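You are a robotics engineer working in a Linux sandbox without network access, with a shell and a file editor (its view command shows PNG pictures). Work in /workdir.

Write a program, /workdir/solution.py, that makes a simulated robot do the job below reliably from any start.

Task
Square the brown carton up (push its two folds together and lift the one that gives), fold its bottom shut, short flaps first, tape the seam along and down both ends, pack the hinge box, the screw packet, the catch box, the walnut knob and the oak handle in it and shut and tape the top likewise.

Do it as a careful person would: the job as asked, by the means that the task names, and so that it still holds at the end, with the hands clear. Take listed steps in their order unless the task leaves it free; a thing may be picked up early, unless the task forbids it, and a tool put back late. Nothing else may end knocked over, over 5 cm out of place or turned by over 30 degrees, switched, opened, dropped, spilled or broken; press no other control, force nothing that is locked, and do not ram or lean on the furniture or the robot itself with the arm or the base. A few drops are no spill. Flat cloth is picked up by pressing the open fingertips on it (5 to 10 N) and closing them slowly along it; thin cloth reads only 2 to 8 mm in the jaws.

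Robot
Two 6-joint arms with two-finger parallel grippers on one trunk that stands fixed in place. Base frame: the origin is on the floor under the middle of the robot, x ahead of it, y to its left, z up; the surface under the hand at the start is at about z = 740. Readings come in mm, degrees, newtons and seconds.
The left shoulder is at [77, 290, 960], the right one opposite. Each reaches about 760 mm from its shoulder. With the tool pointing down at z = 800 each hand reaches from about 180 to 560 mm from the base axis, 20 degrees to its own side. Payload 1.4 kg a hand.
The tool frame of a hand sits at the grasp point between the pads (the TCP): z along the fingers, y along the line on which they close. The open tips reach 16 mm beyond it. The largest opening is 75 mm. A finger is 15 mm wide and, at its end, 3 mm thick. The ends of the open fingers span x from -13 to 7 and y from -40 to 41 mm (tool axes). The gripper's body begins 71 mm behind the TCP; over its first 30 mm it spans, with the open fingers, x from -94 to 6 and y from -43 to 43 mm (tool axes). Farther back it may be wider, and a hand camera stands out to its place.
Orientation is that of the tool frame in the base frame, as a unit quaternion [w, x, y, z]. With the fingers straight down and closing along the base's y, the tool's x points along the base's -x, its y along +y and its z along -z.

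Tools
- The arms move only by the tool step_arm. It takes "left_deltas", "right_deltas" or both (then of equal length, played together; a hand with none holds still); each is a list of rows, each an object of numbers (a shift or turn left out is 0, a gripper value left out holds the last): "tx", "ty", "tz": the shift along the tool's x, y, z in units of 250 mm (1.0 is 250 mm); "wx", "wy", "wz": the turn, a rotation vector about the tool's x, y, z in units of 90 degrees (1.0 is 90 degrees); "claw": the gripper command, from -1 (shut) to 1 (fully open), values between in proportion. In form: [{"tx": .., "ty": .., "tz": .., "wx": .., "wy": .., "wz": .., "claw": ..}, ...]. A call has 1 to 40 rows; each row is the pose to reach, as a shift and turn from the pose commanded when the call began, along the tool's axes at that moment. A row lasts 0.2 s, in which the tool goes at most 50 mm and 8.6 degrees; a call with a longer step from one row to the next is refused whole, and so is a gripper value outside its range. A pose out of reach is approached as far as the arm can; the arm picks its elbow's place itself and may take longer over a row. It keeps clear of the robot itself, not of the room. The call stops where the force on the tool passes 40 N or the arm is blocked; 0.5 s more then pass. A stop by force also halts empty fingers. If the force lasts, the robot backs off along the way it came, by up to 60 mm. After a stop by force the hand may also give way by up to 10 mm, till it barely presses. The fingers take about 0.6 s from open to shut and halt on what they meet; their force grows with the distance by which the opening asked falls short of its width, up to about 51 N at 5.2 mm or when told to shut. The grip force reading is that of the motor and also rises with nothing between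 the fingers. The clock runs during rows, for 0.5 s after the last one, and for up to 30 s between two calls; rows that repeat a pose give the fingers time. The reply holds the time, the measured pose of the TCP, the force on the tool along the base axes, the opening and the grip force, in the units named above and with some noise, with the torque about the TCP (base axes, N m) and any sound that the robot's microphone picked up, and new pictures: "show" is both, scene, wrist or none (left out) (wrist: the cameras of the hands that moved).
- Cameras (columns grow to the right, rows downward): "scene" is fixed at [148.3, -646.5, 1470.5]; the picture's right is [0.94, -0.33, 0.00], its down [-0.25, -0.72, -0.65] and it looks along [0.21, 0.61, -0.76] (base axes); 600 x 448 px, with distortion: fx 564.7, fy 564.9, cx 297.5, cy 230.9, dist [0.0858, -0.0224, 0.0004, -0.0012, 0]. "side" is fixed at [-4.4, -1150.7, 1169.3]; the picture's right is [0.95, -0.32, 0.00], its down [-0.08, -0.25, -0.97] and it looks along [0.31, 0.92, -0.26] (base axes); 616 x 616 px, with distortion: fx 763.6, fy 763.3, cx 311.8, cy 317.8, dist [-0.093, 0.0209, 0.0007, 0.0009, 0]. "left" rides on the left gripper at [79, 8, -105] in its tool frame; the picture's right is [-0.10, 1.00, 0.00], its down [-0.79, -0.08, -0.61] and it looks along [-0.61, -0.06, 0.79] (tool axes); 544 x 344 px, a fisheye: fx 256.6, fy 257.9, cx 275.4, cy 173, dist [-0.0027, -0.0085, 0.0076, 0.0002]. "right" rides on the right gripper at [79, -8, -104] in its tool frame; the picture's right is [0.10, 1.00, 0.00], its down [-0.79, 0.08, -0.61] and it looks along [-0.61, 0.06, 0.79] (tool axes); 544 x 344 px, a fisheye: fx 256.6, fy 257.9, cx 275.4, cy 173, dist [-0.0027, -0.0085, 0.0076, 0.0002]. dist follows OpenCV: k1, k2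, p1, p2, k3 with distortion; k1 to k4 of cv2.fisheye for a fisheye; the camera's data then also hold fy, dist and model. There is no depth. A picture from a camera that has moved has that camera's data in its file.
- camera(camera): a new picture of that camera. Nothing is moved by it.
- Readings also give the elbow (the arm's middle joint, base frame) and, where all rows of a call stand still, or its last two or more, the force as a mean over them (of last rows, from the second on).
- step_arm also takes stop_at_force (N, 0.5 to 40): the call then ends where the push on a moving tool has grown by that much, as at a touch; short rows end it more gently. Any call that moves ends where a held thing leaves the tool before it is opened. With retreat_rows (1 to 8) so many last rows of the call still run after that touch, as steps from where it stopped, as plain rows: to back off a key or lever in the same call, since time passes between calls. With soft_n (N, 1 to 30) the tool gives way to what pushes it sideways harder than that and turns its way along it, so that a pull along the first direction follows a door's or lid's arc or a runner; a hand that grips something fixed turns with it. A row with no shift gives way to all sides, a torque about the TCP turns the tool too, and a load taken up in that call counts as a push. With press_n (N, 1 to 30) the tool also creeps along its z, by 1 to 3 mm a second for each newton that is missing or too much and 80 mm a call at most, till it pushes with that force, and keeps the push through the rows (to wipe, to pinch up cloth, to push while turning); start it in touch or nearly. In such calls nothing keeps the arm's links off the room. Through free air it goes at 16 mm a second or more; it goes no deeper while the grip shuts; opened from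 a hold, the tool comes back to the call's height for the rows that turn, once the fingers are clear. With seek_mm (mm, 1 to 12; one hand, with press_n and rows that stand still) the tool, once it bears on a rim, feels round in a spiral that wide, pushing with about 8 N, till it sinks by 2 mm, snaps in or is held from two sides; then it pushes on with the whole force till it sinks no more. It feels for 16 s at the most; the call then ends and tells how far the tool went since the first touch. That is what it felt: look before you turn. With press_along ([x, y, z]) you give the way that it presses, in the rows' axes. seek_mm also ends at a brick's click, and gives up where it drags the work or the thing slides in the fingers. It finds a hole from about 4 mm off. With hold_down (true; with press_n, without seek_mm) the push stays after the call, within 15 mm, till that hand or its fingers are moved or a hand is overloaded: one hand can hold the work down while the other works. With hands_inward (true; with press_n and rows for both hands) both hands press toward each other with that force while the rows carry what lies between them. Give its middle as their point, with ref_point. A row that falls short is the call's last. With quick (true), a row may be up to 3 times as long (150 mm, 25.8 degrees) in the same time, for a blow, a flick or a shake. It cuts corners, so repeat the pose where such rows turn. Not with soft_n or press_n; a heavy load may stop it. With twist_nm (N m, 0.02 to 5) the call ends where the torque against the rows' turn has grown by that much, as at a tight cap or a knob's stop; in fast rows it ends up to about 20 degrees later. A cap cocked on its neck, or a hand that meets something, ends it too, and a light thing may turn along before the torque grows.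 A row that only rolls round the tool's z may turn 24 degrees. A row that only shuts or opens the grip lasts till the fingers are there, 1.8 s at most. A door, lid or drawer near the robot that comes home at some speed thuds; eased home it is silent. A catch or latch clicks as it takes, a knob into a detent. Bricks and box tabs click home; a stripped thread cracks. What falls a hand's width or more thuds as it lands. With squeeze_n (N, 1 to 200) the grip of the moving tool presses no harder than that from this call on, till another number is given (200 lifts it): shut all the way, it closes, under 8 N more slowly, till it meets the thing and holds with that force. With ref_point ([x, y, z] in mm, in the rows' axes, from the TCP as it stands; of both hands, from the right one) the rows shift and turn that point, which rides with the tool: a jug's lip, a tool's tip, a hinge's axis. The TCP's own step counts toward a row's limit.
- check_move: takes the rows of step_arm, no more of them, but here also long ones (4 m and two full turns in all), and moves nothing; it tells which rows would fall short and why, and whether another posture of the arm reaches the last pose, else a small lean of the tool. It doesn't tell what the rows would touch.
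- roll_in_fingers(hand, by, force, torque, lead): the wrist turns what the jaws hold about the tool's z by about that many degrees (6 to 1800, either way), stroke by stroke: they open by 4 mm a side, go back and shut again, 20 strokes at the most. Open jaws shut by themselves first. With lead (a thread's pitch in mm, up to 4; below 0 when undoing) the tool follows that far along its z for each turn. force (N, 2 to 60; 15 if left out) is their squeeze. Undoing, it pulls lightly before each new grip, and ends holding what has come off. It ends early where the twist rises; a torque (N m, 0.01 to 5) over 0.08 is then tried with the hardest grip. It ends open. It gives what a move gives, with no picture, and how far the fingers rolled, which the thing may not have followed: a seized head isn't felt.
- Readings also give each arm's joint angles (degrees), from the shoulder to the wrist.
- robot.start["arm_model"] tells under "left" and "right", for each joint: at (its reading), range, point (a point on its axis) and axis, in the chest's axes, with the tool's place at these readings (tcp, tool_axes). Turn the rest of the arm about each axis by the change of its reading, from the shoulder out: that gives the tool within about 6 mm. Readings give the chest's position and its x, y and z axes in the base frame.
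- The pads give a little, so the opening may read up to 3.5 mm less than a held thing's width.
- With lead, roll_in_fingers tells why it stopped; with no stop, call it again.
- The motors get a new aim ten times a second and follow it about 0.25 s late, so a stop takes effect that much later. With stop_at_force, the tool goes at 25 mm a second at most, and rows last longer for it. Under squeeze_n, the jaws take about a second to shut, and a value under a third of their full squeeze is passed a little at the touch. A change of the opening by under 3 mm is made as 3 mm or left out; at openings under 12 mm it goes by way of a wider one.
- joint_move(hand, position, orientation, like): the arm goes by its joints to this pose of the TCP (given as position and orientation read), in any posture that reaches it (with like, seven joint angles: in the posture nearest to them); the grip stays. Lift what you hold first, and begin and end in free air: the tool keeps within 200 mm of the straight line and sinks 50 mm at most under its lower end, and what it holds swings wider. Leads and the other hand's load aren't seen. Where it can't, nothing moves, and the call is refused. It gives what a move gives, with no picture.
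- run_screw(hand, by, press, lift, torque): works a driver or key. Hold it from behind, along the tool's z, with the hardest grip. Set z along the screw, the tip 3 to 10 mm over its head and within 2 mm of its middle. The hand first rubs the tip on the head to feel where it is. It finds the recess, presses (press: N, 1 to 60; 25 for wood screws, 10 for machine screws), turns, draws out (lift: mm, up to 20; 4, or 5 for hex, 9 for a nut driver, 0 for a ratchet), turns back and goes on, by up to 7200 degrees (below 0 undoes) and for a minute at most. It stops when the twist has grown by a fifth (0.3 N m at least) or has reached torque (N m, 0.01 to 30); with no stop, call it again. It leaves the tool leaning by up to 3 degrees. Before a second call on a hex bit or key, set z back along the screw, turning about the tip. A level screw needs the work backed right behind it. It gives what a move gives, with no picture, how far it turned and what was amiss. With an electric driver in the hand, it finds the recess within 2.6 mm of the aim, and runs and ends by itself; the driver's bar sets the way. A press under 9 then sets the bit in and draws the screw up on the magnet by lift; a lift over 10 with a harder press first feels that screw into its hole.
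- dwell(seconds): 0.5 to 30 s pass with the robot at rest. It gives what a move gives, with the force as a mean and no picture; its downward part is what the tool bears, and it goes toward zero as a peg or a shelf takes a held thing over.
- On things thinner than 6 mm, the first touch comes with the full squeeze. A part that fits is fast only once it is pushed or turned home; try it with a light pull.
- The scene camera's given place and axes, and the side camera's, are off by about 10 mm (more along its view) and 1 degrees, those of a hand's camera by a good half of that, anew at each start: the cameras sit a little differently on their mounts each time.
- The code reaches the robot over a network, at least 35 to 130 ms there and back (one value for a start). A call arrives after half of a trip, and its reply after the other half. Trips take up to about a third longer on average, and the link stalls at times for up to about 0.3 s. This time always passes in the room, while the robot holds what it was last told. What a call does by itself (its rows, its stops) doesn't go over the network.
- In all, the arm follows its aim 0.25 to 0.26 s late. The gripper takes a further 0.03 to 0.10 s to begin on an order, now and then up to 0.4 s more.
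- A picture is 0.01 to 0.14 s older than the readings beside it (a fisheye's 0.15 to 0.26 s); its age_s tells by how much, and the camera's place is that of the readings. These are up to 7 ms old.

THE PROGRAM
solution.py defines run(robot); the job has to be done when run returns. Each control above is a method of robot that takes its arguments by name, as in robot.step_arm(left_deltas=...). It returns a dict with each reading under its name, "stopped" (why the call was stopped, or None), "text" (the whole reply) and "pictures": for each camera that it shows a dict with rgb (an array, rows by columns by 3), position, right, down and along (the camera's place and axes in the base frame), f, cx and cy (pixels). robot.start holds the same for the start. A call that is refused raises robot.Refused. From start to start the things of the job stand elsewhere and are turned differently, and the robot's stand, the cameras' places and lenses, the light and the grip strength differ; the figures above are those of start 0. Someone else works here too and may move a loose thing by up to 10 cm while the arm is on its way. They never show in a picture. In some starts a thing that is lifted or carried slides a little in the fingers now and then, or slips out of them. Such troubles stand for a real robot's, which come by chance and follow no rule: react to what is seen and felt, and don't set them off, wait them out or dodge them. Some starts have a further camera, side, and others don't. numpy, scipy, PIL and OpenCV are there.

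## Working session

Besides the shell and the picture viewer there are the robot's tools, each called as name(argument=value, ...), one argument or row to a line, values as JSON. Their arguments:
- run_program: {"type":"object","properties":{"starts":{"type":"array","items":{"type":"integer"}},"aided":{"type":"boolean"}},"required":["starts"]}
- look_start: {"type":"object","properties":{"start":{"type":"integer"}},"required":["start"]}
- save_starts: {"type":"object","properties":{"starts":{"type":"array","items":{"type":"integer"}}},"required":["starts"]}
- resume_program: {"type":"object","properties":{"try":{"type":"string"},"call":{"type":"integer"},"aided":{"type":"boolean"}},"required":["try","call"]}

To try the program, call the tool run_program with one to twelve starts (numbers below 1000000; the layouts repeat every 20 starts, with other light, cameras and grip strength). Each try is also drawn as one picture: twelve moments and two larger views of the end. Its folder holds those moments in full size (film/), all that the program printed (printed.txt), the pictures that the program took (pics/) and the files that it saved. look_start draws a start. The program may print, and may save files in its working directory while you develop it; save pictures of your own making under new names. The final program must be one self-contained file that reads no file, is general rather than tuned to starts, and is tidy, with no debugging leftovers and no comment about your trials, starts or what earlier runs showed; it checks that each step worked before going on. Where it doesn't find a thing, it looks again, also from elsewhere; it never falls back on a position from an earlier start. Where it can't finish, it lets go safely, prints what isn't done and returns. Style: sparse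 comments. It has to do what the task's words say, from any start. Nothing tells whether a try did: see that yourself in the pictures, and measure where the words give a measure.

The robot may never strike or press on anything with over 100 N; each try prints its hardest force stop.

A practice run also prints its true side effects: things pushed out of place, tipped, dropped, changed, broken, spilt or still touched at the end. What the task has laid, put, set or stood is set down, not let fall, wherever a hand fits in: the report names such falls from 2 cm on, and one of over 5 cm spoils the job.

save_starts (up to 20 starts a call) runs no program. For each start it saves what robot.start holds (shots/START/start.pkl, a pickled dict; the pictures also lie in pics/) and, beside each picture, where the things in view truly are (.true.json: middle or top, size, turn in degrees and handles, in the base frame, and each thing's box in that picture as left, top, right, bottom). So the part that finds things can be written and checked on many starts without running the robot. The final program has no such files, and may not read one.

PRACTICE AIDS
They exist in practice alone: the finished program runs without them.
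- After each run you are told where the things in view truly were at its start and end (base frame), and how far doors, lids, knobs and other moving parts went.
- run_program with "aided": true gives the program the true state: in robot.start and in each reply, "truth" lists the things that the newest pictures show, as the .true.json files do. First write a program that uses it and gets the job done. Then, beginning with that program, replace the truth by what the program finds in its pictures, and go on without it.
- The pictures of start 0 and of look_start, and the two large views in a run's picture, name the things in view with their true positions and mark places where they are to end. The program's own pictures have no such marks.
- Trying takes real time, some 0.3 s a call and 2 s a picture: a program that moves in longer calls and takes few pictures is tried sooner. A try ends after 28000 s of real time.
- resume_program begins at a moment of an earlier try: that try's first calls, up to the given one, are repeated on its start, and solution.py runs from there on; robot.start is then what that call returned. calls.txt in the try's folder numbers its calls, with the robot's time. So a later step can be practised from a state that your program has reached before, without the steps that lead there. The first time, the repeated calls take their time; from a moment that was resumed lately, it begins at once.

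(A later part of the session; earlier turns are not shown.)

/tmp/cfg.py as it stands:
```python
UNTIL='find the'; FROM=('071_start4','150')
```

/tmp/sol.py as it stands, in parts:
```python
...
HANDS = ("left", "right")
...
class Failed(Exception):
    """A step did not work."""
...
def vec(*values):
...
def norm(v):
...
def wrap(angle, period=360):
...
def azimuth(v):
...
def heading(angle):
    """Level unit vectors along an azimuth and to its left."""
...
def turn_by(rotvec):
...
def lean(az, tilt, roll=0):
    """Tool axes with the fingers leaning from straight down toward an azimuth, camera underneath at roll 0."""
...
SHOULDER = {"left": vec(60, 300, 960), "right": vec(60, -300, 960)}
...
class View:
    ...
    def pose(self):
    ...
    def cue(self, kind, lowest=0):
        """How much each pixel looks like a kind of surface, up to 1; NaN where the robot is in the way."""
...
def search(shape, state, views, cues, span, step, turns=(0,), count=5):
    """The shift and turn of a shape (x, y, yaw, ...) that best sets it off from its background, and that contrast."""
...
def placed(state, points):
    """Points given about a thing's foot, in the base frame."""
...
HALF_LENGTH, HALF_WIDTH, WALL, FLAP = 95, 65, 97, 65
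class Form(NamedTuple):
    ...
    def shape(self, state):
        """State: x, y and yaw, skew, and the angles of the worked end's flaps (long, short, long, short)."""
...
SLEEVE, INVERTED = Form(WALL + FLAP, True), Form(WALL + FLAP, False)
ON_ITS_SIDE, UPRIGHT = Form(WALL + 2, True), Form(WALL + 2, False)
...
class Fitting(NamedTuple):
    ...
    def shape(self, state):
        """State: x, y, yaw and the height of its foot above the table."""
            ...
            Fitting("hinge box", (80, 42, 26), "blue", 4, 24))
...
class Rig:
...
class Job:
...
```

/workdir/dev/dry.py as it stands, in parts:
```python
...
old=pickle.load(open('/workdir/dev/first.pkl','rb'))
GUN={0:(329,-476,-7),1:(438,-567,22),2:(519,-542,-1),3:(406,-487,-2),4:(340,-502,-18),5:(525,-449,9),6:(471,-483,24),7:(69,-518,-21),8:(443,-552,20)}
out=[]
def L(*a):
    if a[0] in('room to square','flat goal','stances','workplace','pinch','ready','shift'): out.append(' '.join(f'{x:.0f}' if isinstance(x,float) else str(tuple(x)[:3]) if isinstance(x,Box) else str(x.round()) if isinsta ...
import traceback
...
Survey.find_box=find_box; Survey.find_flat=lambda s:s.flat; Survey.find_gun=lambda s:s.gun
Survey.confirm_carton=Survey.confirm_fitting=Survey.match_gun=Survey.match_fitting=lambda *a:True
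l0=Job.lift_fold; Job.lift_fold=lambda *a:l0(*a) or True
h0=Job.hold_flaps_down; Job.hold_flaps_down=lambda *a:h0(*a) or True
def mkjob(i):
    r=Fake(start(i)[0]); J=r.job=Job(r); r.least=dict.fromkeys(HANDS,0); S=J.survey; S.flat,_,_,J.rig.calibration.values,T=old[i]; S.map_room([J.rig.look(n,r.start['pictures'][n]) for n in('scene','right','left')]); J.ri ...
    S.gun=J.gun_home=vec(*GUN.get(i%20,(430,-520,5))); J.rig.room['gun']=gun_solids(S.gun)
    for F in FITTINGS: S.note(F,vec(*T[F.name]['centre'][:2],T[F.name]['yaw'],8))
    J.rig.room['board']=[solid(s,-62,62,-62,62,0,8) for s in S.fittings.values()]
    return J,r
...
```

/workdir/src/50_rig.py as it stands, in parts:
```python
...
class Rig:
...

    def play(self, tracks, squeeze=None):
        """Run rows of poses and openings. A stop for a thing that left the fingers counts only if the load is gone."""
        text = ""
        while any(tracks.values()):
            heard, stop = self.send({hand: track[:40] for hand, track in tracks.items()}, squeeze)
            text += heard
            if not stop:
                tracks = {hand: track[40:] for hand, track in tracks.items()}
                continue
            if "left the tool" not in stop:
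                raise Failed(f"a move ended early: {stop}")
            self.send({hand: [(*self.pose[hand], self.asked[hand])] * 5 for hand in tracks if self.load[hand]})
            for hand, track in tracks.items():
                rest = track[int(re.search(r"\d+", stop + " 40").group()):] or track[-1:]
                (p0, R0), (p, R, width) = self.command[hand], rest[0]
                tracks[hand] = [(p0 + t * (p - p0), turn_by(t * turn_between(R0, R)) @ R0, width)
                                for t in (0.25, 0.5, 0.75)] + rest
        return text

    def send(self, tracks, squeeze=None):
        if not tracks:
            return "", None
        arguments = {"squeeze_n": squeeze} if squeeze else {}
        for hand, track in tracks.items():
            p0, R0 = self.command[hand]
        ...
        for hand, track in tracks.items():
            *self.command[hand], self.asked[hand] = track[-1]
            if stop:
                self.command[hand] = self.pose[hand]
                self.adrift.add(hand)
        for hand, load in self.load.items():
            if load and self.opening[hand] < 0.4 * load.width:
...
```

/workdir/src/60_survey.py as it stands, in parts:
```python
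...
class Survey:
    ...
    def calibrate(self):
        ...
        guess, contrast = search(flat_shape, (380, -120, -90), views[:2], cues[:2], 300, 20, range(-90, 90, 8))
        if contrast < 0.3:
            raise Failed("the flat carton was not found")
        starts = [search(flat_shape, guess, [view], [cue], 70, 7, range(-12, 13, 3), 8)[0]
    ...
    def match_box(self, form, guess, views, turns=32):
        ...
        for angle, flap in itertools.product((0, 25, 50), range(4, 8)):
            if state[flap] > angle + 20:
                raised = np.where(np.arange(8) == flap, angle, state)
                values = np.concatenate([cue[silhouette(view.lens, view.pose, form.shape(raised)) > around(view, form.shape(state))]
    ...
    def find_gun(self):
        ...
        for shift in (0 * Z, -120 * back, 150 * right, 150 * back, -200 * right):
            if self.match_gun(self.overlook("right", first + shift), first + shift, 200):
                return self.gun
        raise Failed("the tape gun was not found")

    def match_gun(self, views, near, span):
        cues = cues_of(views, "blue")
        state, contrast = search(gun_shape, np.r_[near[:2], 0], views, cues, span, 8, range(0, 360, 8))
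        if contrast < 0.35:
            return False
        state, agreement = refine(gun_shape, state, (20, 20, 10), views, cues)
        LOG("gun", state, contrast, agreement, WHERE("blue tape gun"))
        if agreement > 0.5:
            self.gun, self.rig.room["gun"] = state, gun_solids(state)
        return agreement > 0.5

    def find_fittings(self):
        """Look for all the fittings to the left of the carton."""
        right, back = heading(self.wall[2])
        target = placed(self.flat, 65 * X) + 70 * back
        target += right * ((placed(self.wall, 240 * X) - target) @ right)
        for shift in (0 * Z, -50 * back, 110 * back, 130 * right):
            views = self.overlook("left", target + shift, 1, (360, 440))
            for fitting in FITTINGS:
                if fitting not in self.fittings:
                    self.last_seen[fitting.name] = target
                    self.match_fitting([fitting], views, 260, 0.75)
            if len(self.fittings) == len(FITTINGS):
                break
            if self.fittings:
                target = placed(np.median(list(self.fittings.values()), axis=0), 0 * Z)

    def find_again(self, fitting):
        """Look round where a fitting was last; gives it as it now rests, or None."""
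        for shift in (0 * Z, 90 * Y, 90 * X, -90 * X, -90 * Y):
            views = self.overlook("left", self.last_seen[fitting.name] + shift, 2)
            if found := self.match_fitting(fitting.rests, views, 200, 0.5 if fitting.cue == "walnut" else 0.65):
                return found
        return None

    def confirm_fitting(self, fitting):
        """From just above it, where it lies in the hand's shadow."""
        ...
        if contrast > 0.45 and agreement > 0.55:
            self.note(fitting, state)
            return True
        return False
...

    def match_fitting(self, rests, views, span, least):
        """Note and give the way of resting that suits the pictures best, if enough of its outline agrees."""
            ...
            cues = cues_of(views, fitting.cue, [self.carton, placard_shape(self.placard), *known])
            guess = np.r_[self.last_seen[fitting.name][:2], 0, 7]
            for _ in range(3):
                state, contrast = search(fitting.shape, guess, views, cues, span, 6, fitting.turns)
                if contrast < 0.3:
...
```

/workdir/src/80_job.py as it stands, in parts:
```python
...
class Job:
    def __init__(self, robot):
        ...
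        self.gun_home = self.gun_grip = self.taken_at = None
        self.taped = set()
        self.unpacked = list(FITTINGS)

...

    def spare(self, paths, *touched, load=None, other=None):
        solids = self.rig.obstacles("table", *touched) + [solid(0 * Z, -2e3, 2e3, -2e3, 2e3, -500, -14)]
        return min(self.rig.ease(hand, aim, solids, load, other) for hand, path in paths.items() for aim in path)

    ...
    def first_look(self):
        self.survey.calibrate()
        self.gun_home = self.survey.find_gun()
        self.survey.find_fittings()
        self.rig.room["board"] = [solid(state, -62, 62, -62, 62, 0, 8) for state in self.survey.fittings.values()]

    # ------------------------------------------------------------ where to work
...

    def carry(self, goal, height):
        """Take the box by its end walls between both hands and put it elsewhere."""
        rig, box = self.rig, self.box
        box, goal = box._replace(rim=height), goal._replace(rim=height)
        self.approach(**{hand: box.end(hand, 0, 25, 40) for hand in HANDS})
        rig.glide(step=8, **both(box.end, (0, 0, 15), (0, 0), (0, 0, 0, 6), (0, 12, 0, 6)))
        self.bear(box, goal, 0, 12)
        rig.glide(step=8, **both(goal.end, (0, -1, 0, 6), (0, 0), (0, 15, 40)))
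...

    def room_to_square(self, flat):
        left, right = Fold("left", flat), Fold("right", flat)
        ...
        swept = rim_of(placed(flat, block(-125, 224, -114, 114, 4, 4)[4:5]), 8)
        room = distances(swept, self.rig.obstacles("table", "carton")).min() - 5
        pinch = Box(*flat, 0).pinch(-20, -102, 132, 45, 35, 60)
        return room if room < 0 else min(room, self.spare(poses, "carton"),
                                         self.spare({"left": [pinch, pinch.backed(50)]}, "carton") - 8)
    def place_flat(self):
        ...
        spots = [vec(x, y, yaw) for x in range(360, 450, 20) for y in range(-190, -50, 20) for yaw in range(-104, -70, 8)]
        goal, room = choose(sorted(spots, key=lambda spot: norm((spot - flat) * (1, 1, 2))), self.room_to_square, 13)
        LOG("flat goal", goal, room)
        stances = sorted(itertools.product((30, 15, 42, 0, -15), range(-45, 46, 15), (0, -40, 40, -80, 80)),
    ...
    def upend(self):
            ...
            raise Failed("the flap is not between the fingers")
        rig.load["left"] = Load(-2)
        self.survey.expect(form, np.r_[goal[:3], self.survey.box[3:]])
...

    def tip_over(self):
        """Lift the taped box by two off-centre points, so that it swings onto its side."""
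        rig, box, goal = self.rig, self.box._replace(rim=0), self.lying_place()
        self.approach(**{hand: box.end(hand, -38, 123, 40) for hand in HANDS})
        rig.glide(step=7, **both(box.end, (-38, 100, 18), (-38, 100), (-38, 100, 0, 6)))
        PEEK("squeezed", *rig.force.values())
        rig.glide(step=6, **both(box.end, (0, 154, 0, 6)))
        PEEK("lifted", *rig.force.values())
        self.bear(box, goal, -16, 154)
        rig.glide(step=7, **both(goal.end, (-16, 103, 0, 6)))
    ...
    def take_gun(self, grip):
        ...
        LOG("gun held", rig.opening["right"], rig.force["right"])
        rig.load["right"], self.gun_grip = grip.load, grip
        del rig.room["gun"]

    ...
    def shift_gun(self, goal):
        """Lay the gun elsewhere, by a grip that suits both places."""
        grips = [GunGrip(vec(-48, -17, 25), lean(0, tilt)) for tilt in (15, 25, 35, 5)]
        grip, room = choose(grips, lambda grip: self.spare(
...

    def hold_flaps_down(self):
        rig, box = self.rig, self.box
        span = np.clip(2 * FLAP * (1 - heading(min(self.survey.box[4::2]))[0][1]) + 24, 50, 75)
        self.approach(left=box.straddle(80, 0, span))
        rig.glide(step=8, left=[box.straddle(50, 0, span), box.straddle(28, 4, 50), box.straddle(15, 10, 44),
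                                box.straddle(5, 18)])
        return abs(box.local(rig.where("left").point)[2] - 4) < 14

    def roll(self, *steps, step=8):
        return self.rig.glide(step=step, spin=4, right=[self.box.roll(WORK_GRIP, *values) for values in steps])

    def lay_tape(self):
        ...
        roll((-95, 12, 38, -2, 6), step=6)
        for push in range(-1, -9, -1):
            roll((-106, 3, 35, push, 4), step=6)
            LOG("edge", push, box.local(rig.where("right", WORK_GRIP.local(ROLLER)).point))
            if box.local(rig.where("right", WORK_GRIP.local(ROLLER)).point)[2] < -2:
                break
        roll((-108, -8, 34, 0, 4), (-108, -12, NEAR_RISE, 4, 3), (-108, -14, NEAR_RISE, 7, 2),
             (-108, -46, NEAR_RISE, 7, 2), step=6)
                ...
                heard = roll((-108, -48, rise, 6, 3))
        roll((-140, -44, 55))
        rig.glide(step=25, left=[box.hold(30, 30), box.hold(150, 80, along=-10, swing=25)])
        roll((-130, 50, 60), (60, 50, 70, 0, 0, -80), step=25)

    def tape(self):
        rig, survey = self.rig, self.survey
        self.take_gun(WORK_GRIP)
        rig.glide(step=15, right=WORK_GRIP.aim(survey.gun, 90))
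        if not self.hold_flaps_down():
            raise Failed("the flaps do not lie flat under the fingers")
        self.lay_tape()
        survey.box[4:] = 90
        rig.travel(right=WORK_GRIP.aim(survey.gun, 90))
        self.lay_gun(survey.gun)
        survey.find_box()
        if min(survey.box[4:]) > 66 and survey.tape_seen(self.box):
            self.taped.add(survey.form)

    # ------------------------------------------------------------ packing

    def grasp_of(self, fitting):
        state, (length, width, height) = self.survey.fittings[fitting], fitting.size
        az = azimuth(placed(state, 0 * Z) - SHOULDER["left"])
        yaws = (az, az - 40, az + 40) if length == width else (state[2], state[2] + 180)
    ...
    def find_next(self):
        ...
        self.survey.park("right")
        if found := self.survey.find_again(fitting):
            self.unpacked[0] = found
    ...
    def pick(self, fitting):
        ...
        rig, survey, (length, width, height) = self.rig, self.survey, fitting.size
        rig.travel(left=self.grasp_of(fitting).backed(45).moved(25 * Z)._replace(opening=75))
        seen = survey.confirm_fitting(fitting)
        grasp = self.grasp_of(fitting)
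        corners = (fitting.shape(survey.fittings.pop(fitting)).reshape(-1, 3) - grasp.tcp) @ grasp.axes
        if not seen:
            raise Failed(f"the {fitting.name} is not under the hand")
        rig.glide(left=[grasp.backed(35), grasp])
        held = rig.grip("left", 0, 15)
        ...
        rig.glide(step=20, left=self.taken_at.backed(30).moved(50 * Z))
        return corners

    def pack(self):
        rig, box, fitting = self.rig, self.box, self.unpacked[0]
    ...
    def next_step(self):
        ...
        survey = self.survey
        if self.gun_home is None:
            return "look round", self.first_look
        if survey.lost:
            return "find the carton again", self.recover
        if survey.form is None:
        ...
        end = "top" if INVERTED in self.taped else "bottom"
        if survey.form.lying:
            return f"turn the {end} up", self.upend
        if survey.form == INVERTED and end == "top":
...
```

View /workdir/v/m.png

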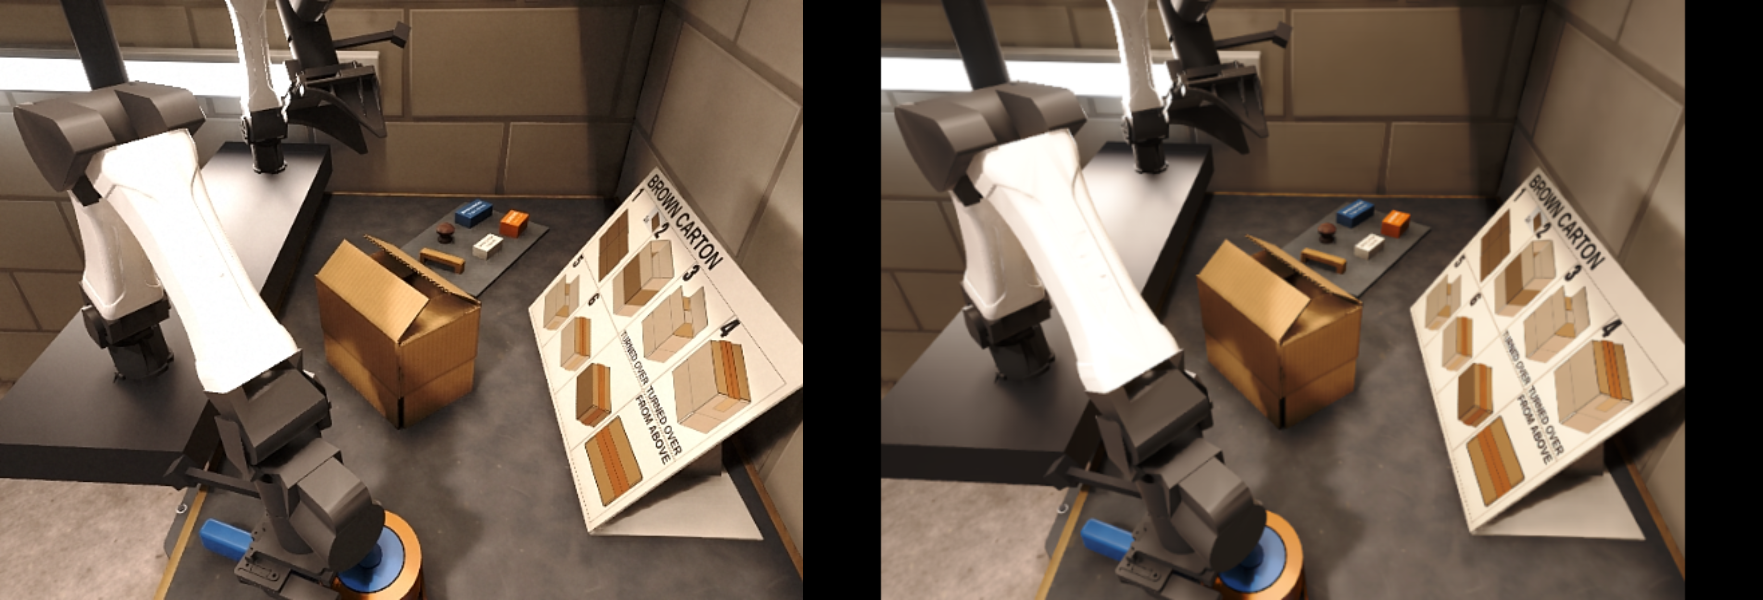

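```bash
cd /workdir && grep -h " edge \| end \[" runs/071_start{4,28,33,34}/log.txt | sed -E 's/ +/ /g' | cut -d'|' -f1 | cut -c1-130 | head -40; grep -h " room \[" runs/071_start29/log.txt | tail -1
```

```text
214 end [47.5 17.6 8.2] [-1.1 0.5 15.5] [-85.2 7.4 14. ] [-0.1 -1. 6.4] 
216 edge -1 [-129.6 7.9 -14.3]
443 end [47.9 18. 6.2] [-0.2 0.3 16.7] [-85.3 8.6 15.2] [ 0.4 -1.4 7. ] 
445 edge -1 [-127.4 4.2 -15.1]
175 end [42.5 15.9 4.1] [ 0.1 -0.4 18.1] [-90.5 13.4 16.5] [ 0.7 -0.2 7.3] 
177 edge -1 [-126.1 3.6 -16.4]
401 end [42.2 17.5 4. ] [-0.9 -0.5 18.1] [-89.6 12.2 15.5] [ 0.2 -1.6 6.2] 
403 edge -1 [-126.4 3.3 -16.1]
216 end [48.3 20.7 6. ] [-0.8 0. 17.3] [-85.6 9.5 15.8] [ 1.1 -1.8 6.1] 
218 edge -1 [-126.2 6.7 -10.2]
182 end [49.4 22.1 6. ] [-1. 0.4 15.1] [-85.1 9.2 16. ] [ 0.3 -0.7 7. ] 
184 edge -1 [-128.6 5.4 -15.9]
425 end [51.5 25.8 4.2] [ 0.7 -0.9 16.3] [-82.8 8.7 14.5] [ 0.1 -2.1 7. ] 
427 edge -1 [-126.6 2.9 -18.6]
41 room [560.3 -63.  -82.8] [278.8 539.6 -82.8]
```

```bash
cd /workdir && cp -r src /tmp/src_071 && cat > /tmp/e.py <<'EOF'
from ed import *
method('play','''
    def play(self, tracks, squeeze=None):
        """Run rows of poses and openings. A stop for a thing that left the fingers counts only if the load is gone."""
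        text = ""
        while any(tracks.values()):
            tracks = self.bridged(tracks)
            heard, stop = self.send({hand: track[:40] for hand, track in tracks.items()}, squeeze)
            text, done = text + heard, 40
            if stop:
                if "left the tool" not in stop:
                    raise Failed(f"a move ended early: {stop}")
                self.send({hand: [(*self.pose[hand], self.asked[hand])] * 5 for hand in tracks if self.load[hand]})
                done = int(re.search(r"\\d+", stop + " 40").group())
            tracks = {hand: track[done:] or track[-1:] * bool(stop) for hand, track in tracks.items()}
        return text

    def bridged(self, tracks):
        """The tracks, led into by short steps from the poses last commanded."""
        gaps = {hand: (track[0][0] - self.command[hand][0], turn_between(self.command[hand][1], track[0][1]))
                for hand, track in tracks.items()}
        count = 1 + int(max(max(norm(shift) / 44, norm(swing) / 8) for shift, swing in gaps.values()))
        return {hand: [(self.command[hand][0] + t * shift, turn_by(t * swing) @ self.command[hand][1], tracks[hand][0][2])
                       for t in np.arange(1, count) / count] + tracks[hand] for hand, (shift, swing) in gaps.items()}
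''')
sub('''            *self.command[hand], self.asked[hand] = track[-1]
            if stop:
                self.command[hand] = self.pose[hand]
                self.adrift.add(hand)
''','''            *self.command[hand], self.asked[hand] = track[-1]
        for hand in HANDS if reply["stopped"] else tracks if stop else ():
            self.command[hand], self.last[hand] = self.pose[hand], None
            self.adrift.add(hand)
''')
# gun
sub('''            if self.match_gun(self.overlook("right", first + shift), first + shift, 200):
                return self.gun
''','''            if (self.match_gun(self.overlook("right", first + shift), first + shift, 200, 0.35)
                    and self.match_gun(self.overlook("right", placed(self.gun, -60 * X), 2), self.gun, 200)):
                return
''')
sub('def match_gun(self, views, near, span):','def match_gun(self, views, near, span, least=0.5):')
sub('''        if agreement > 0.5:
            self.gun, self.rig.room["gun"] = state, gun_solids(state)
        return agreement > 0.5''','''        if agreement > least:
            self.gun, self.rig.room["gun"] = state, gun_solids(state)
        return agreement > least''')
sub('''        self.gun_home = self.survey.find_gun()
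''','''        self.survey.find_gun()
''')
sub('''        if self.gun_home is None:
            return "look round"''','''        if "board" not in self.rig.room:
            return "look round"''')
sub('''        rig.load["right"], self.gun_grip = grip.load, grip
''','''        if self.gun_home is None:
            self.gun_home = survey.gun
        rig.load["right"], self.gun_grip = grip.load, grip
''')
sub('GunGrip(vec(-48, -17, 25), lean(0, tilt)) for tilt in (15, 25, 35, 5)','GunGrip(vec(-51, -17, 33), lean(0, tilt)) for tilt in (15, 25, 35, 5)')
# flaps
sub('''            if state[flap] > angle + 20:
''','''            if state[flap] > angle + 20 and (flap % 2 == 0 or min(state[4::2]) < 33):
''')
sub('''        for push in range(-1, -9, -1):
            roll((-106, 3, 35, push, 4), step=6)
            LOG("edge", push, box.local(rig.where("right", WORK_GRIP.local(ROLLER)).point))
            if box.local(rig.where("right", WORK_GRIP.local(ROLLER)).point)[2] < -2:
                break
''','''        for pull in range(8):
            roll((-104, 5, 35, -pull, 2), step=6)
            LOG("edge", pull, box.local(rig.where("right", WORK_GRIP.local(ROLLER)).point))
            if box.local(rig.where("right", WORK_GRIP.local(ROLLER)).point)[0] < -101:
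                break
''')
method('hold_flaps_down','''
    def hold_flaps_down(self):
        rig, box, angle = self.rig, self.box, min(self.survey.box[4::2])
        span = np.clip(2 * FLAP * (1 - heading(angle)[0][1]) + 24, 50, 75)
        steps = [(50, 0, span), (28, 4, 50), (15, 10, 44)] if angle < 70 else [(4, 0)]
        self.approach(left=box.straddle(80, 0, span))
        rig.glide(step=8, left=[box.straddle(*step) for step in (*steps, (5, 18))])
        if abs(box.local(rig.where("left").point)[2] - 4) > 14:
            raise Failed("the flaps do not lie flat under the fingers")
''')
sub('''        roll((-140, -44, 55))
''','''        self.survey.box[4:], self.freshly_taped = 90, True
        roll((-140, -44, 55))
''')
method('tape','''
    def tape(self):
        rig, survey = self.rig, self.survey
        self.take_gun(WORK_GRIP)
        rig.glide(step=15, right=WORK_GRIP.aim(survey.gun, 90))
        self.hold_flaps_down()
        self.lay_tape()
        rig.travel(right=WORK_GRIP.aim(survey.gun, 90))
        self.lay_gun(survey.gun)

    def check_tape(self):
        survey = self.survey
        survey.find_box()
        if min(survey.box[4:]) > 66 and survey.tape_seen(self.box):
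            self.taped.add(survey.form)
        self.freshly_taped = False
''')
sub('''        self.taped = set()
''','''        self.taped, self.freshly_taped = set(), False
''')
sub('''        if survey.form.lying:
            return f"turn''','''        if self.freshly_taped:
            return f"check the {end} tape", self.check_tape
        if survey.form.lying:
            return f"turn''')
sub('Load(-2)','Load(2.5)')
sub('if contrast < 0.3:\n                    break','if contrast < 0.35:\n                    break')
EOF
dev/py /tmp/e.py; grep -h "pinched\|hang \|^[0-9]* down [0-9]" runs/07[01]_start*/log.txt | cut -d'|' -f1 | awk '{print $2,$3}' | sort | uniq -c | awk '{printf "%s %s x%s; ", $2,$3,$1}'; echo; dev/l.sh 071_start26 "gun" 150 | head -24
```

```text
down 0.00 x2; down 2.80 x2; down 2.90 x1; down 3.00 x6; down 3.20 x1; hang 0.00 x2; hang 2.50 x1; hang 2.70 x3; hang 2.80 x3; hang 2.90 x1; hang 3.00 x2; hang [ x5; hang [-2. x1; hang [-2.2 x1; hang [-3.9 x1; pinched 10.60 x1; pinched 11.50 x1; pinched 11.70 x1; pinched 11.80 x1; pinched 11.90 x1; pinched 12.20 x1; pinched 13.90 x1; pinched 3.90 x1; pinched 4.10 x1; pinched 5.60 x1; pinched 6.70 x1; pinched 7.00 x1; pinched 7.30 x1; pinched 7.60 x1; pinched 9.00 x1; pinched 9.10 x1; pinched 9.20 x1; pinched 9.50 x2; pinched 9.70 x1; 
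44 gun [481.6 -480.5 23.5] 0.84 0.94 | [471, -483, 769] 24 t0
46 screw packet [335.6 260.9 69.8 7] 0.45 0.24 | [460, 74, 763] -44 t0
46 screw packet [363.2 278 48.2 7] 0.46 0.65 | [460, 74, 763] -44 t0
46 screw packet [800.9 507.4 83.8 7.2] 0.32 0.79 | [460, 74, 763] -44 t0
46 walnut knob [453.5 232.1 1.9 7.7] 0.88 1.00 | [456, 224, 765] -139 t0
46 oak handle [360.7 260.7 47.7 5.7] 0.81 0.89 | [364, 256, 760] -133 t0
46 catch box [385.5 152.3 133 6.6] 0.52 0.57 | [393, 153, 759] -51 t0
46 catch box [564.7 146.5 36.2 3.3] 0.39 0.69 | [393, 153, 759] -51 t0
46 catch box [342.2 172.3 127.6 7] 0.35 0.27 | [393, 153, 759] -51 t0
46 hinge box [525.1 147.2 125.4 6.2] 0.85 1.00 | [527, 140, 761] -55 t0
48 catch box [393.2 156.1 130.5 5.3] 0.96 1.00 | [393, 153, 759] -51 t0
48 ## square the carton 155
53 flat [456.3 -158.7 -57.2] 0.92 | C[455, -164, 742] y-58 t0 lw2 rw2 
53 room to square -286.05
53 flat goal [400 -150 -104] 13.63
53 stances [(30, 0, 0, 14), (0, 15, 0, 16)]
59 still there 0.71 0.71
63 floor 2.07 -0.08 [-2.4 4 8.6] [-1.3 0.3 3.6] 0.00 0.00
72 flat [399.2 -149.8 -101.9] 0.82 | C[400, -152, 742] y-103 t0 lw2 
77 still there 0.40 0.42
79 floor 1.26 2.61 [-2 2 3.7] [0 -2.3 6.2] 0.00 0.00
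82 push 4.50 [321 -1.5 7] 5.62 [1.6 11.4 6.6] [-2.7 -9.8 0.7] | C[400, -151, 742] y-103 t0 lw2 rw2 
84 push 18 [320 -2 6.7] [1.3 19.1 8] [-4.1 -18.8 0.1] | C[400, -152, 742] y-103 t0 lw2 rw2 
86 push 25 [318.4 -3.6 8.9] [3.4 25.5 9] [-5.1 -23.4 1] | C[400, -152, 742] y-103 t0 lw4 rw4 
```

```bash
cd /workdir && cat > /tmp/e.py <<'EOF'
from ed import *
method('find_fittings','''
    def find_fittings(self):
        """Look for all the fittings; they lie together to the left of the carton."""
        right, back = heading(self.wall[2])
        target = placed(self.flat, 65 * X) + 70 * back
        target += right * ((placed(self.wall, 240 * X) - target) @ right)
        for shift in (0 * Z, -50 * back, 110 * back, 130 * right):
            views = self.overlook("left", target + shift, 1, (360, 440))
            for fitting in FITTINGS[::-1]:
                if fitting not in self.fittings:
                    self.match_fitting([fitting], views, target, 260, 0.75)
            if self.fittings:
                target = placed(np.median(list(self.fittings.values()), axis=0), 0 * Z)
            self.fittings = {fitting: state for fitting, state in self.fittings.items() if norm(state[:2] - target[:2]) < 220}
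            if len(self.fittings) == len(FITTINGS):
                break
        self.last_seen = {fitting.name: target for fitting in FITTINGS}
        self.rig.room["board"] = [solid(state, -62, 62, -62, 62, 0, 8) for state in self.fittings.values()]
''')
sub('''        self.survey.find_fittings()
        self.rig.room["board"] = [solid(state, -62, 62, -62, 62, 0, 8) for state in self.survey.fittings.values()]
''','''        self.survey.find_fittings()
''')
method('find_again','''
    def find_again(self, fitting):
        """Look round where a fitting was last; gives it as it now rests, or None."""
        for spot in self.last_seen[fitting.name] + 90 * np.array([0 * Z, Y, X, -X, -Y]):
            views = self.overlook("left", spot, 2)
            if found := self.match_fitting(fitting.rests, views, spot, 180, 0.5 if fitting.cue == "walnut" else 0.65):
                return found
        return None
''')
method('confirm_fitting','''
    def confirm_fitting(self, fitting, state):
        """Its place as seen from just above, where it lies in the hand's shadow."""
        views = [self.rig.look("left")]
        cues = [cv2.morphologyEx(views[0].cue(fitting.cue, -4 * (fitting.cue == "white")), cv2.MORPH_CLOSE, np.ones((5, 5)))]
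        state, contrast = search(fitting.shape, state, views, cues, 18, 3, range(-12, 13, 4))
        state, agreement = refine(fitting.shape, state, (10, 10, 10, 2), views, cues)
        LOG("close", state, contrast, agreement, WHERE(fitting.name))
        if contrast < 0.45 or agreement < 0.55:
            raise Failed(f"the {fitting.name} is not under the hand")
        self.last_seen[fitting.name] = placed(state, 0 * Z)
        return state
''')
method('note','')
sub('def match_fitting(self, rests, views, span, least):','def match_fitting(self, rests, views, near, span, least):')
sub('''            guess = np.r_[self.last_seen[fitting.name][:2], 0, 7]
''','')
sub('search(fitting.shape, guess, views, cues, span, 6, fitting.turns)','search(fitting.shape, np.r_[near[:2], 0, 7], views, cues, span, 6, fitting.turns)')
sub('''            self.note(fitting, state)
        return fitting''','''            self.fittings[fitting], self.rig.room[fitting.name] = state, [bounds(state, fitting.shape(state))]
        return fitting''')
sub('''    def grasp_of(self, fitting):
        state, (length, width, height) = self.survey.fittings[fitting], fitting.size
''','''    def grasp_of(self, fitting, state):
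        length, width, height = fitting.size
''')
sub('''        rig.travel(left=self.grasp_of(fitting).backed(45).moved(25 * Z)._replace(opening=75))
        seen = survey.confirm_fitting(fitting)
        grasp = self.grasp_of(fitting)
        corners = (fitting.shape(survey.fittings.pop(fitting)).reshape(-1, 3) - grasp.tcp) @ grasp.axes
        if not seen:
            raise Failed(f"the {fitting.name} is not under the hand")
''','''        state = survey.fittings.pop(fitting)
        rig.travel(left=self.grasp_of(fitting, state).backed(45).moved(25 * Z)._replace(opening=75))
        state = survey.confirm_fitting(fitting, state)
        grasp = self.grasp_of(fitting, state)
''')
sub('''        return corners

''','''        return (fitting.shape(state).reshape(-1, 3) - grasp.tcp) @ grasp.axes

''')
method('end','''
    def end(self, hand, stance, across, up, gap=0, force=0):
        """The shut fingertips against the hand's end wall."""
        point = self.at(-SIDE[hand] * (HALF_LENGTH + 1 + gap), across, up)
        az, (tilt, swing) = azimuth(point - SHOULDER[hand]), stance
        az += -22 if hand == "left" else np.clip(wrap(self.yaw + 180 - az), -68, 68)
        return Aim(point, lean(az + swing, tilt), 0, self.way(SIDE[hand] * force, 0, 0))
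''')
method('spare','''
    def spare(self, paths, *touched, load=None, other=None, also=()):
        solids = [*self.rig.obstacles("table", *touched), solid(0 * Z, -2e3, 2e3, -2e3, 2e3, -500, -14), *also]
        return min(self.rig.ease(hand, aim, solids, load, other) for hand, path in paths.items() for aim in path)
''') if 0 else None
sub('''    def spare(self, paths, *touched, load=None, other=None):
        solids = self.rig.obstacles("table", *touched) + [solid(0 * Z, -2e3, 2e3, -2e3, 2e3, -500, -14)]
''','''    def spare(self, paths, *touched, load=None, other=None, also=()):
        solids = [*self.rig.obstacles("table", *touched), solid(0 * Z, -2e3, 2e3, -2e3, 2e3, -500, -14), *also]
''')
method('carry','''
    def carry(self, goal, height):
        self.bear(self.box._replace(rim=height), goal._replace(rim=height),
                  [(0, 25, 40), (0, 0, 15), (0, 0), (0, 0, 0, 6), (0, 12, 0, 6)],
                  [(0, 12, 0, 6), (0, -1, 0, 6), (0, 0), (0, 15, 40)])
        self.survey.find_box(self.survey.form, np.r_[goal[:3], self.survey.box[3:]])
''')
method('bear','''
    def bear(self, box, goal, taking, leaving):
        """Take the box by its end walls between both hands, bring it to a goal and leave it there."""
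        stations = [Box(*between) for between in np.linspace(box, goal, 4)[1:-1]]
        steps = [*itertools.product([box], taking), *itertools.product(stations, leaving[:1]),
                 *itertools.product([goal], leaving)]
        stances = sorted(itertools.product((60, 75, 45, 30), range(-60, 61, 15)),
                         key=lambda stance: abs(stance[0] - 60) + abs(stance[1]))

        def core(place):
            return bounds(place, self.survey.form.shape(np.r_[place[:3], 0, np.maximum(self.survey.box[4:], 0)]), -12)

        def spare(hand, stance):
            return min(self.spare({hand: [place.end(hand, stance, *step)]}, "carton", also=[core(place)])
                       for place, step in steps)

        chosen = {hand: choose(stances, functools.partial(spare, hand), 6)[0] for hand in HANDS}
        LOG("bear", *[(stance, round(spare(hand, stance))) for hand, stance in chosen.items()])
        first, *rest = ({hand: place.end(hand, chosen[hand], *step) for hand in HANDS} for place, step in steps)
        self.approach(**first)
        for aims in rest:
            self.rig.glide(step=7, **aims)
''')
method('tip_over','''
    def tip_over(self):
        """Lift the taped box by two off-centre points, so that it swings onto its side."""
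        goal = self.lying_place()
        self.bear(self.box._replace(rim=0), goal,
                  [(-38, 123, 40), (-38, 100, 18), (-38, 100), (-38, 100, 0, 6), (0, 154, 0, 6)],
                  [(-16, 154, 0, 6), (-16, 103, 0, 6), (-16, 103), (-16, 120, 40)])
        self.survey.find_box(ON_ITS_SIDE, np.r_[goal[:3], np.zeros(5)])
''')
EOF
dev/py /tmp/e.py; python3 - <<'EOF'
s=open('/workdir/dev/dry.py').read()
s=s.replace("8:(443,-552,20)}","8:(443,-552,20),9:(443,-380,16),10:(459,-599,1),13:(580,-549,7),14:(382,-508,-1),19:(444,-561,-16)}")
s=s.replace("Survey.confirm_carton=Survey.confirm_fitting=","Survey.confirm_fitting=lambda s,f,st:st; Survey.confirm_carton=")
s=s.replace("for F in FITTINGS: S.note(F,vec(*T[F.name]['centre'][:2],T[F.name]['yaw'],8))","for F in FITTINGS: st=S.fittings[F]=vec(*T[F.name]['centre'][:2],T[F.name]['yaw'],8); J.rig.room[F.name]=[bounds(st,F.shape(st))]")
s=s.replace("'ready','shift')","'ready','shift','bear')").replace("S.gun=J.gun_home=","S.gun=")
open('/workdir/dev/dry.py','w').write(s)
EOF
cat > /tmp/t.py <<'EOF'
from dry import *
for i in range(20):
    T=start(i)[1]; g=T.get('blue tape gun'); print(i,g and (g['centre'][:2],g['yaw']),[k for k in T if not any(w in k for w in('carton','hinge','screw','catch','walnut','oak','gun'))],end='; ')
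print()
J,r=mkjob(19); rng=np.random.default_rng(1)
class Stop(Exception): pass
def ap(**k): raise Stop
J.approach=ap
for form in (INVERTED,UPRIGHT):
    goal=J.workplace(form); print(goal)
    for st in [(295,-164,-38)]+[(rng.uniform(270,450),rng.uniform(-250,0),rng.uniform(-110,-10)) for _ in range(14)]:
        J.survey.expect(form,np.r_[st,0,0,0,0,0]); out.clear()
        try: J.carry(goal,form.rim-22)
        except Stop: print(np.round(st),out)
EOF
dev/py /tmp/t.py
```

```text
0 None ['fittings board']; 1 None ['fittings board']; 2 None ['fittings board']; 3 None ['fittings board']; 4 None []; 5 None ['fittings board']; 6 None ['fittings board']; 7 None []; 8 None []; 9 None []; 10 None ['fittings board']; 11 None []; 12 None []; 13 None ['fittings board']; 14 None []; 15 None ['fittings board']; 16 None ['fittings board']; 17 None []; 18 None ['fittings board']; 19 None ['fittings board']; Traceback (most recent call last):
  File "/tmp/t.py", line 5, in <module>
    J,r=mkjob(19); rng=np.random.default_rng(1)
        ~~~~~^^^^
  File "/tmp/dry.py", line 21, in mkjob
    r=Fake(start(i)[0]); J=Job(r); S=J.survey; S.flat,_,_,J.rig.calibration.values,T=old[i]; S.map_room(list(S.first.values())); J.rig.calibration.values=np.zeros(30)
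                                                                                                             ^^^^^^^
AttributeError: 'Survey' object has no attribute 'first'
```

```bash
cd /workdir && rm -f /tmp/dry.py /tmp/fake.py /tmp/off.py /tmp/ed.py; sed -i '2,4d' /tmp/t.py; dev/py /tmp/t.py
```

```text
Box(x=390, y=-180, yaw=-48, rim=162)
[ 295 -164  -38] ['bear ((60, 0), 10) ((60, 0), 9)']
[362. -12. -96.] ['bear ((60, 0), 10) ((60, 0), 9)']
[ 441. -172.  -68.] ['bear ((60, 0), 11) ((60, 0), 9)']
[ 419. -148.  -55.] ['bear ((60, 0), 11) ((60, 0), 9)']
[275. -62. -56.] ['bear ((60, 0), 8) ((60, 0), 9)']
[329. -53. -80.] ['bear ((60, 0), 11) ((60, 0), 9)']
[ 352. -216.  -70.] ['bear ((60, 0), 11) ((60, 0), 9)']
[ 307. -184.  -35.] ['bear ((60, 0), 9) ((60, 0), 7)']
[ 320. -129.  -12.] ['bear ((45, 45), 8) ((45, 15), 3)']
[443. -69. -56.] ['bear ((60, 0), 11) ((60, 0), 9)']
[ 320. -210.  -13.] ['bear ((45, 45), 8) ((45, 15), 0)']
[ 363. -221.  -48.] ['bear ((60, 0), 11) ((60, 0), 9)']
[410. -97. -18.] ['bear ((60, 0), 9) ((75, 0), 6)']
[ 277. -118.  -64.] ['bear ((60, 0), 11) ((60, 0), 9)']
[281. -90. -25.] ['bear ((45, 30), 8) ((60, 0), 9)']
Box(x=390, y=-120, yaw=-44, rim=99)
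[ 295 -164  -38] ['bear ((60, -15), 6) ((60, 0), 9)']
[ 377. -185.  -26.] ['bear ((60, 0), 9) ((75, 0), 3)']
[ 362. -122.  -35.] ['bear ((60, 0), 10) ((60, 0), 9)']
[297. -45. -42.] ['bear ((60, -15), 9) ((60, 0), 10)']
[ 412. -202.  -30.] ['bear ((60, 0), 10) ((75, 0), 3)']
[ 304. -230.  -24.] ['bear ((60, 0), 1) ((45, 15), 1)']
[425. -31. -63.] ['bear ((60, 0), 11) ((60, 0), 10)']
[ 319. -248.  -45.] ['bear ((60, 0), 10) ((60, 0), 5)']
[400. -41. -82.] ['bear ((60, 0), 11) ((60, 0), 10)']
[309. -90. -29.] ['bear ((75, -15), 6) ((60, 0), 9)']
[ 443. -212.  -62.] ['bear ((60, 0), 11) ((60, 0), 10)']
[ 431. -144.  -51.] ['bear ((60, 0), 11) ((60, 0), 10)']
[274. -82. -18.] ['bear ((30, -15), -25) ((60, 0), 9)']
[419. -29. -44.] ['bear ((60, 0), 11) ((60, 0), 10)']
[314. -58. -89.] ['bear ((60, 0), 11) ((60, 0), 10)']
```

```bash
cd /workdir && cat > /tmp/e.py <<'EOF'
from ed import *
sub('def room_to_square(self, flat):','def room_to_square(self, flat, *without):')
sub('''        room = distances(swept, self.rig.obstacles("table", "carton")).min() - 5''','''        room = distances(swept, self.rig.obstacles("table", "carton", *without)).min() - 5''')
sub('''min(room, self.spare(poses, "carton"),''','''min(room, self.spare(poses, "carton", *without),''')
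sub('''        goal, room = choose(sorted(spots, key=lambda spot: norm((spot - flat) * (1, 1, 2))), self.room_to_square, 13)
''','''        spots.sort(key=lambda spot: norm((spot - flat) * (1, 1, 2)))
        goal, room = choose(spots, self.room_to_square, 13)
        if room < 6 and room < choose(spots, lambda spot: self.room_to_square(spot, "gun"), 13)[1] - 3:
            self.shift_gun(self.survey.gun + 110 * heading(self.survey.wall[2])[0])
            goal, room = choose(spots, self.room_to_square, 13)
''')
EOF
dev/py /tmp/e.py; (dev/py dev/dry.py 9 4 0 | cut -c1-520) ; dev/b.sh
```

```text
9 3 s 70 897 | room -17 | shift [ 456 -489  16] 31 | flat [ 360 -70 -104] 14 | stanc [(15, -15, 0, 15), (30, 0, 0, 14)] | workp (390, -180, -48) 24 | pinch (45, 50, -20) 18 | shift [ 456 -489  31] 31 | FAILED tape the bottom the flaps do not lie flat under the fingers [('tape', 1705), ('<lambda>', 24), ('hold_flaps_down', 1655)] | FAILED x [('work', 1871), ('FAIL', 9)]
4 3 s 61 853 | room -24 | flat [ 420 -110 -88] 11 | stanc [(30, 0, 0, 14), (-15, 0, 80, 4)] | workp (390, -180, -48) 24 | pinch (55, 50, -20) 43 | shift [ 340 -502  17] 16 | FAILED tape the bottom the flaps do not lie flat under the fingers [('tape', 1705), ('<lambda>', 24), ('hold_flaps_down', 1655)] | FAILED x [('work', 1871), ('FAIL', 9)]
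0 3 s 61 841 | room -16 | flat [420 -90 -88] 11 | stanc [(30, 0, 0, 14), (15, 0, 0, 15)] | workp (390, -180, -48) 24 | pinch (55, 50, -20) 39 | shift [ 329 -501  18] 4 | FAILED tape the bottom the flaps do not lie flat under the fingers [('tape', 1705), ('<lambda>', 24), ('hold_flaps_down', 1655)] | FAILED x [('work', 1871), ('FAIL', 9)]
1954 lines
```

```bash
cd /workdir && python3 - <<'EOF'
s=open('/workdir/dev/dry.py').read()
s=s.replace("h0=Job.hold_flaps_down; Job.hold_flaps_down=lambda *a:h0(*a) or True","""h0=Job.hold_flaps_down
def hfd(s):
    try: h0(s)
    except Failed as e:
        if 'lie flat' not in str(e): raise
Job.hold_flaps_down=hfd""")
open('/workdir/dev/dry.py','w').write(s)
EOF
dev/py dev/dry.py 9 4 0 | cut -c1-620 | rev | cut -c1-260 | rev
```

```text
bash: rev: command not found
bash: rev: command not found
```

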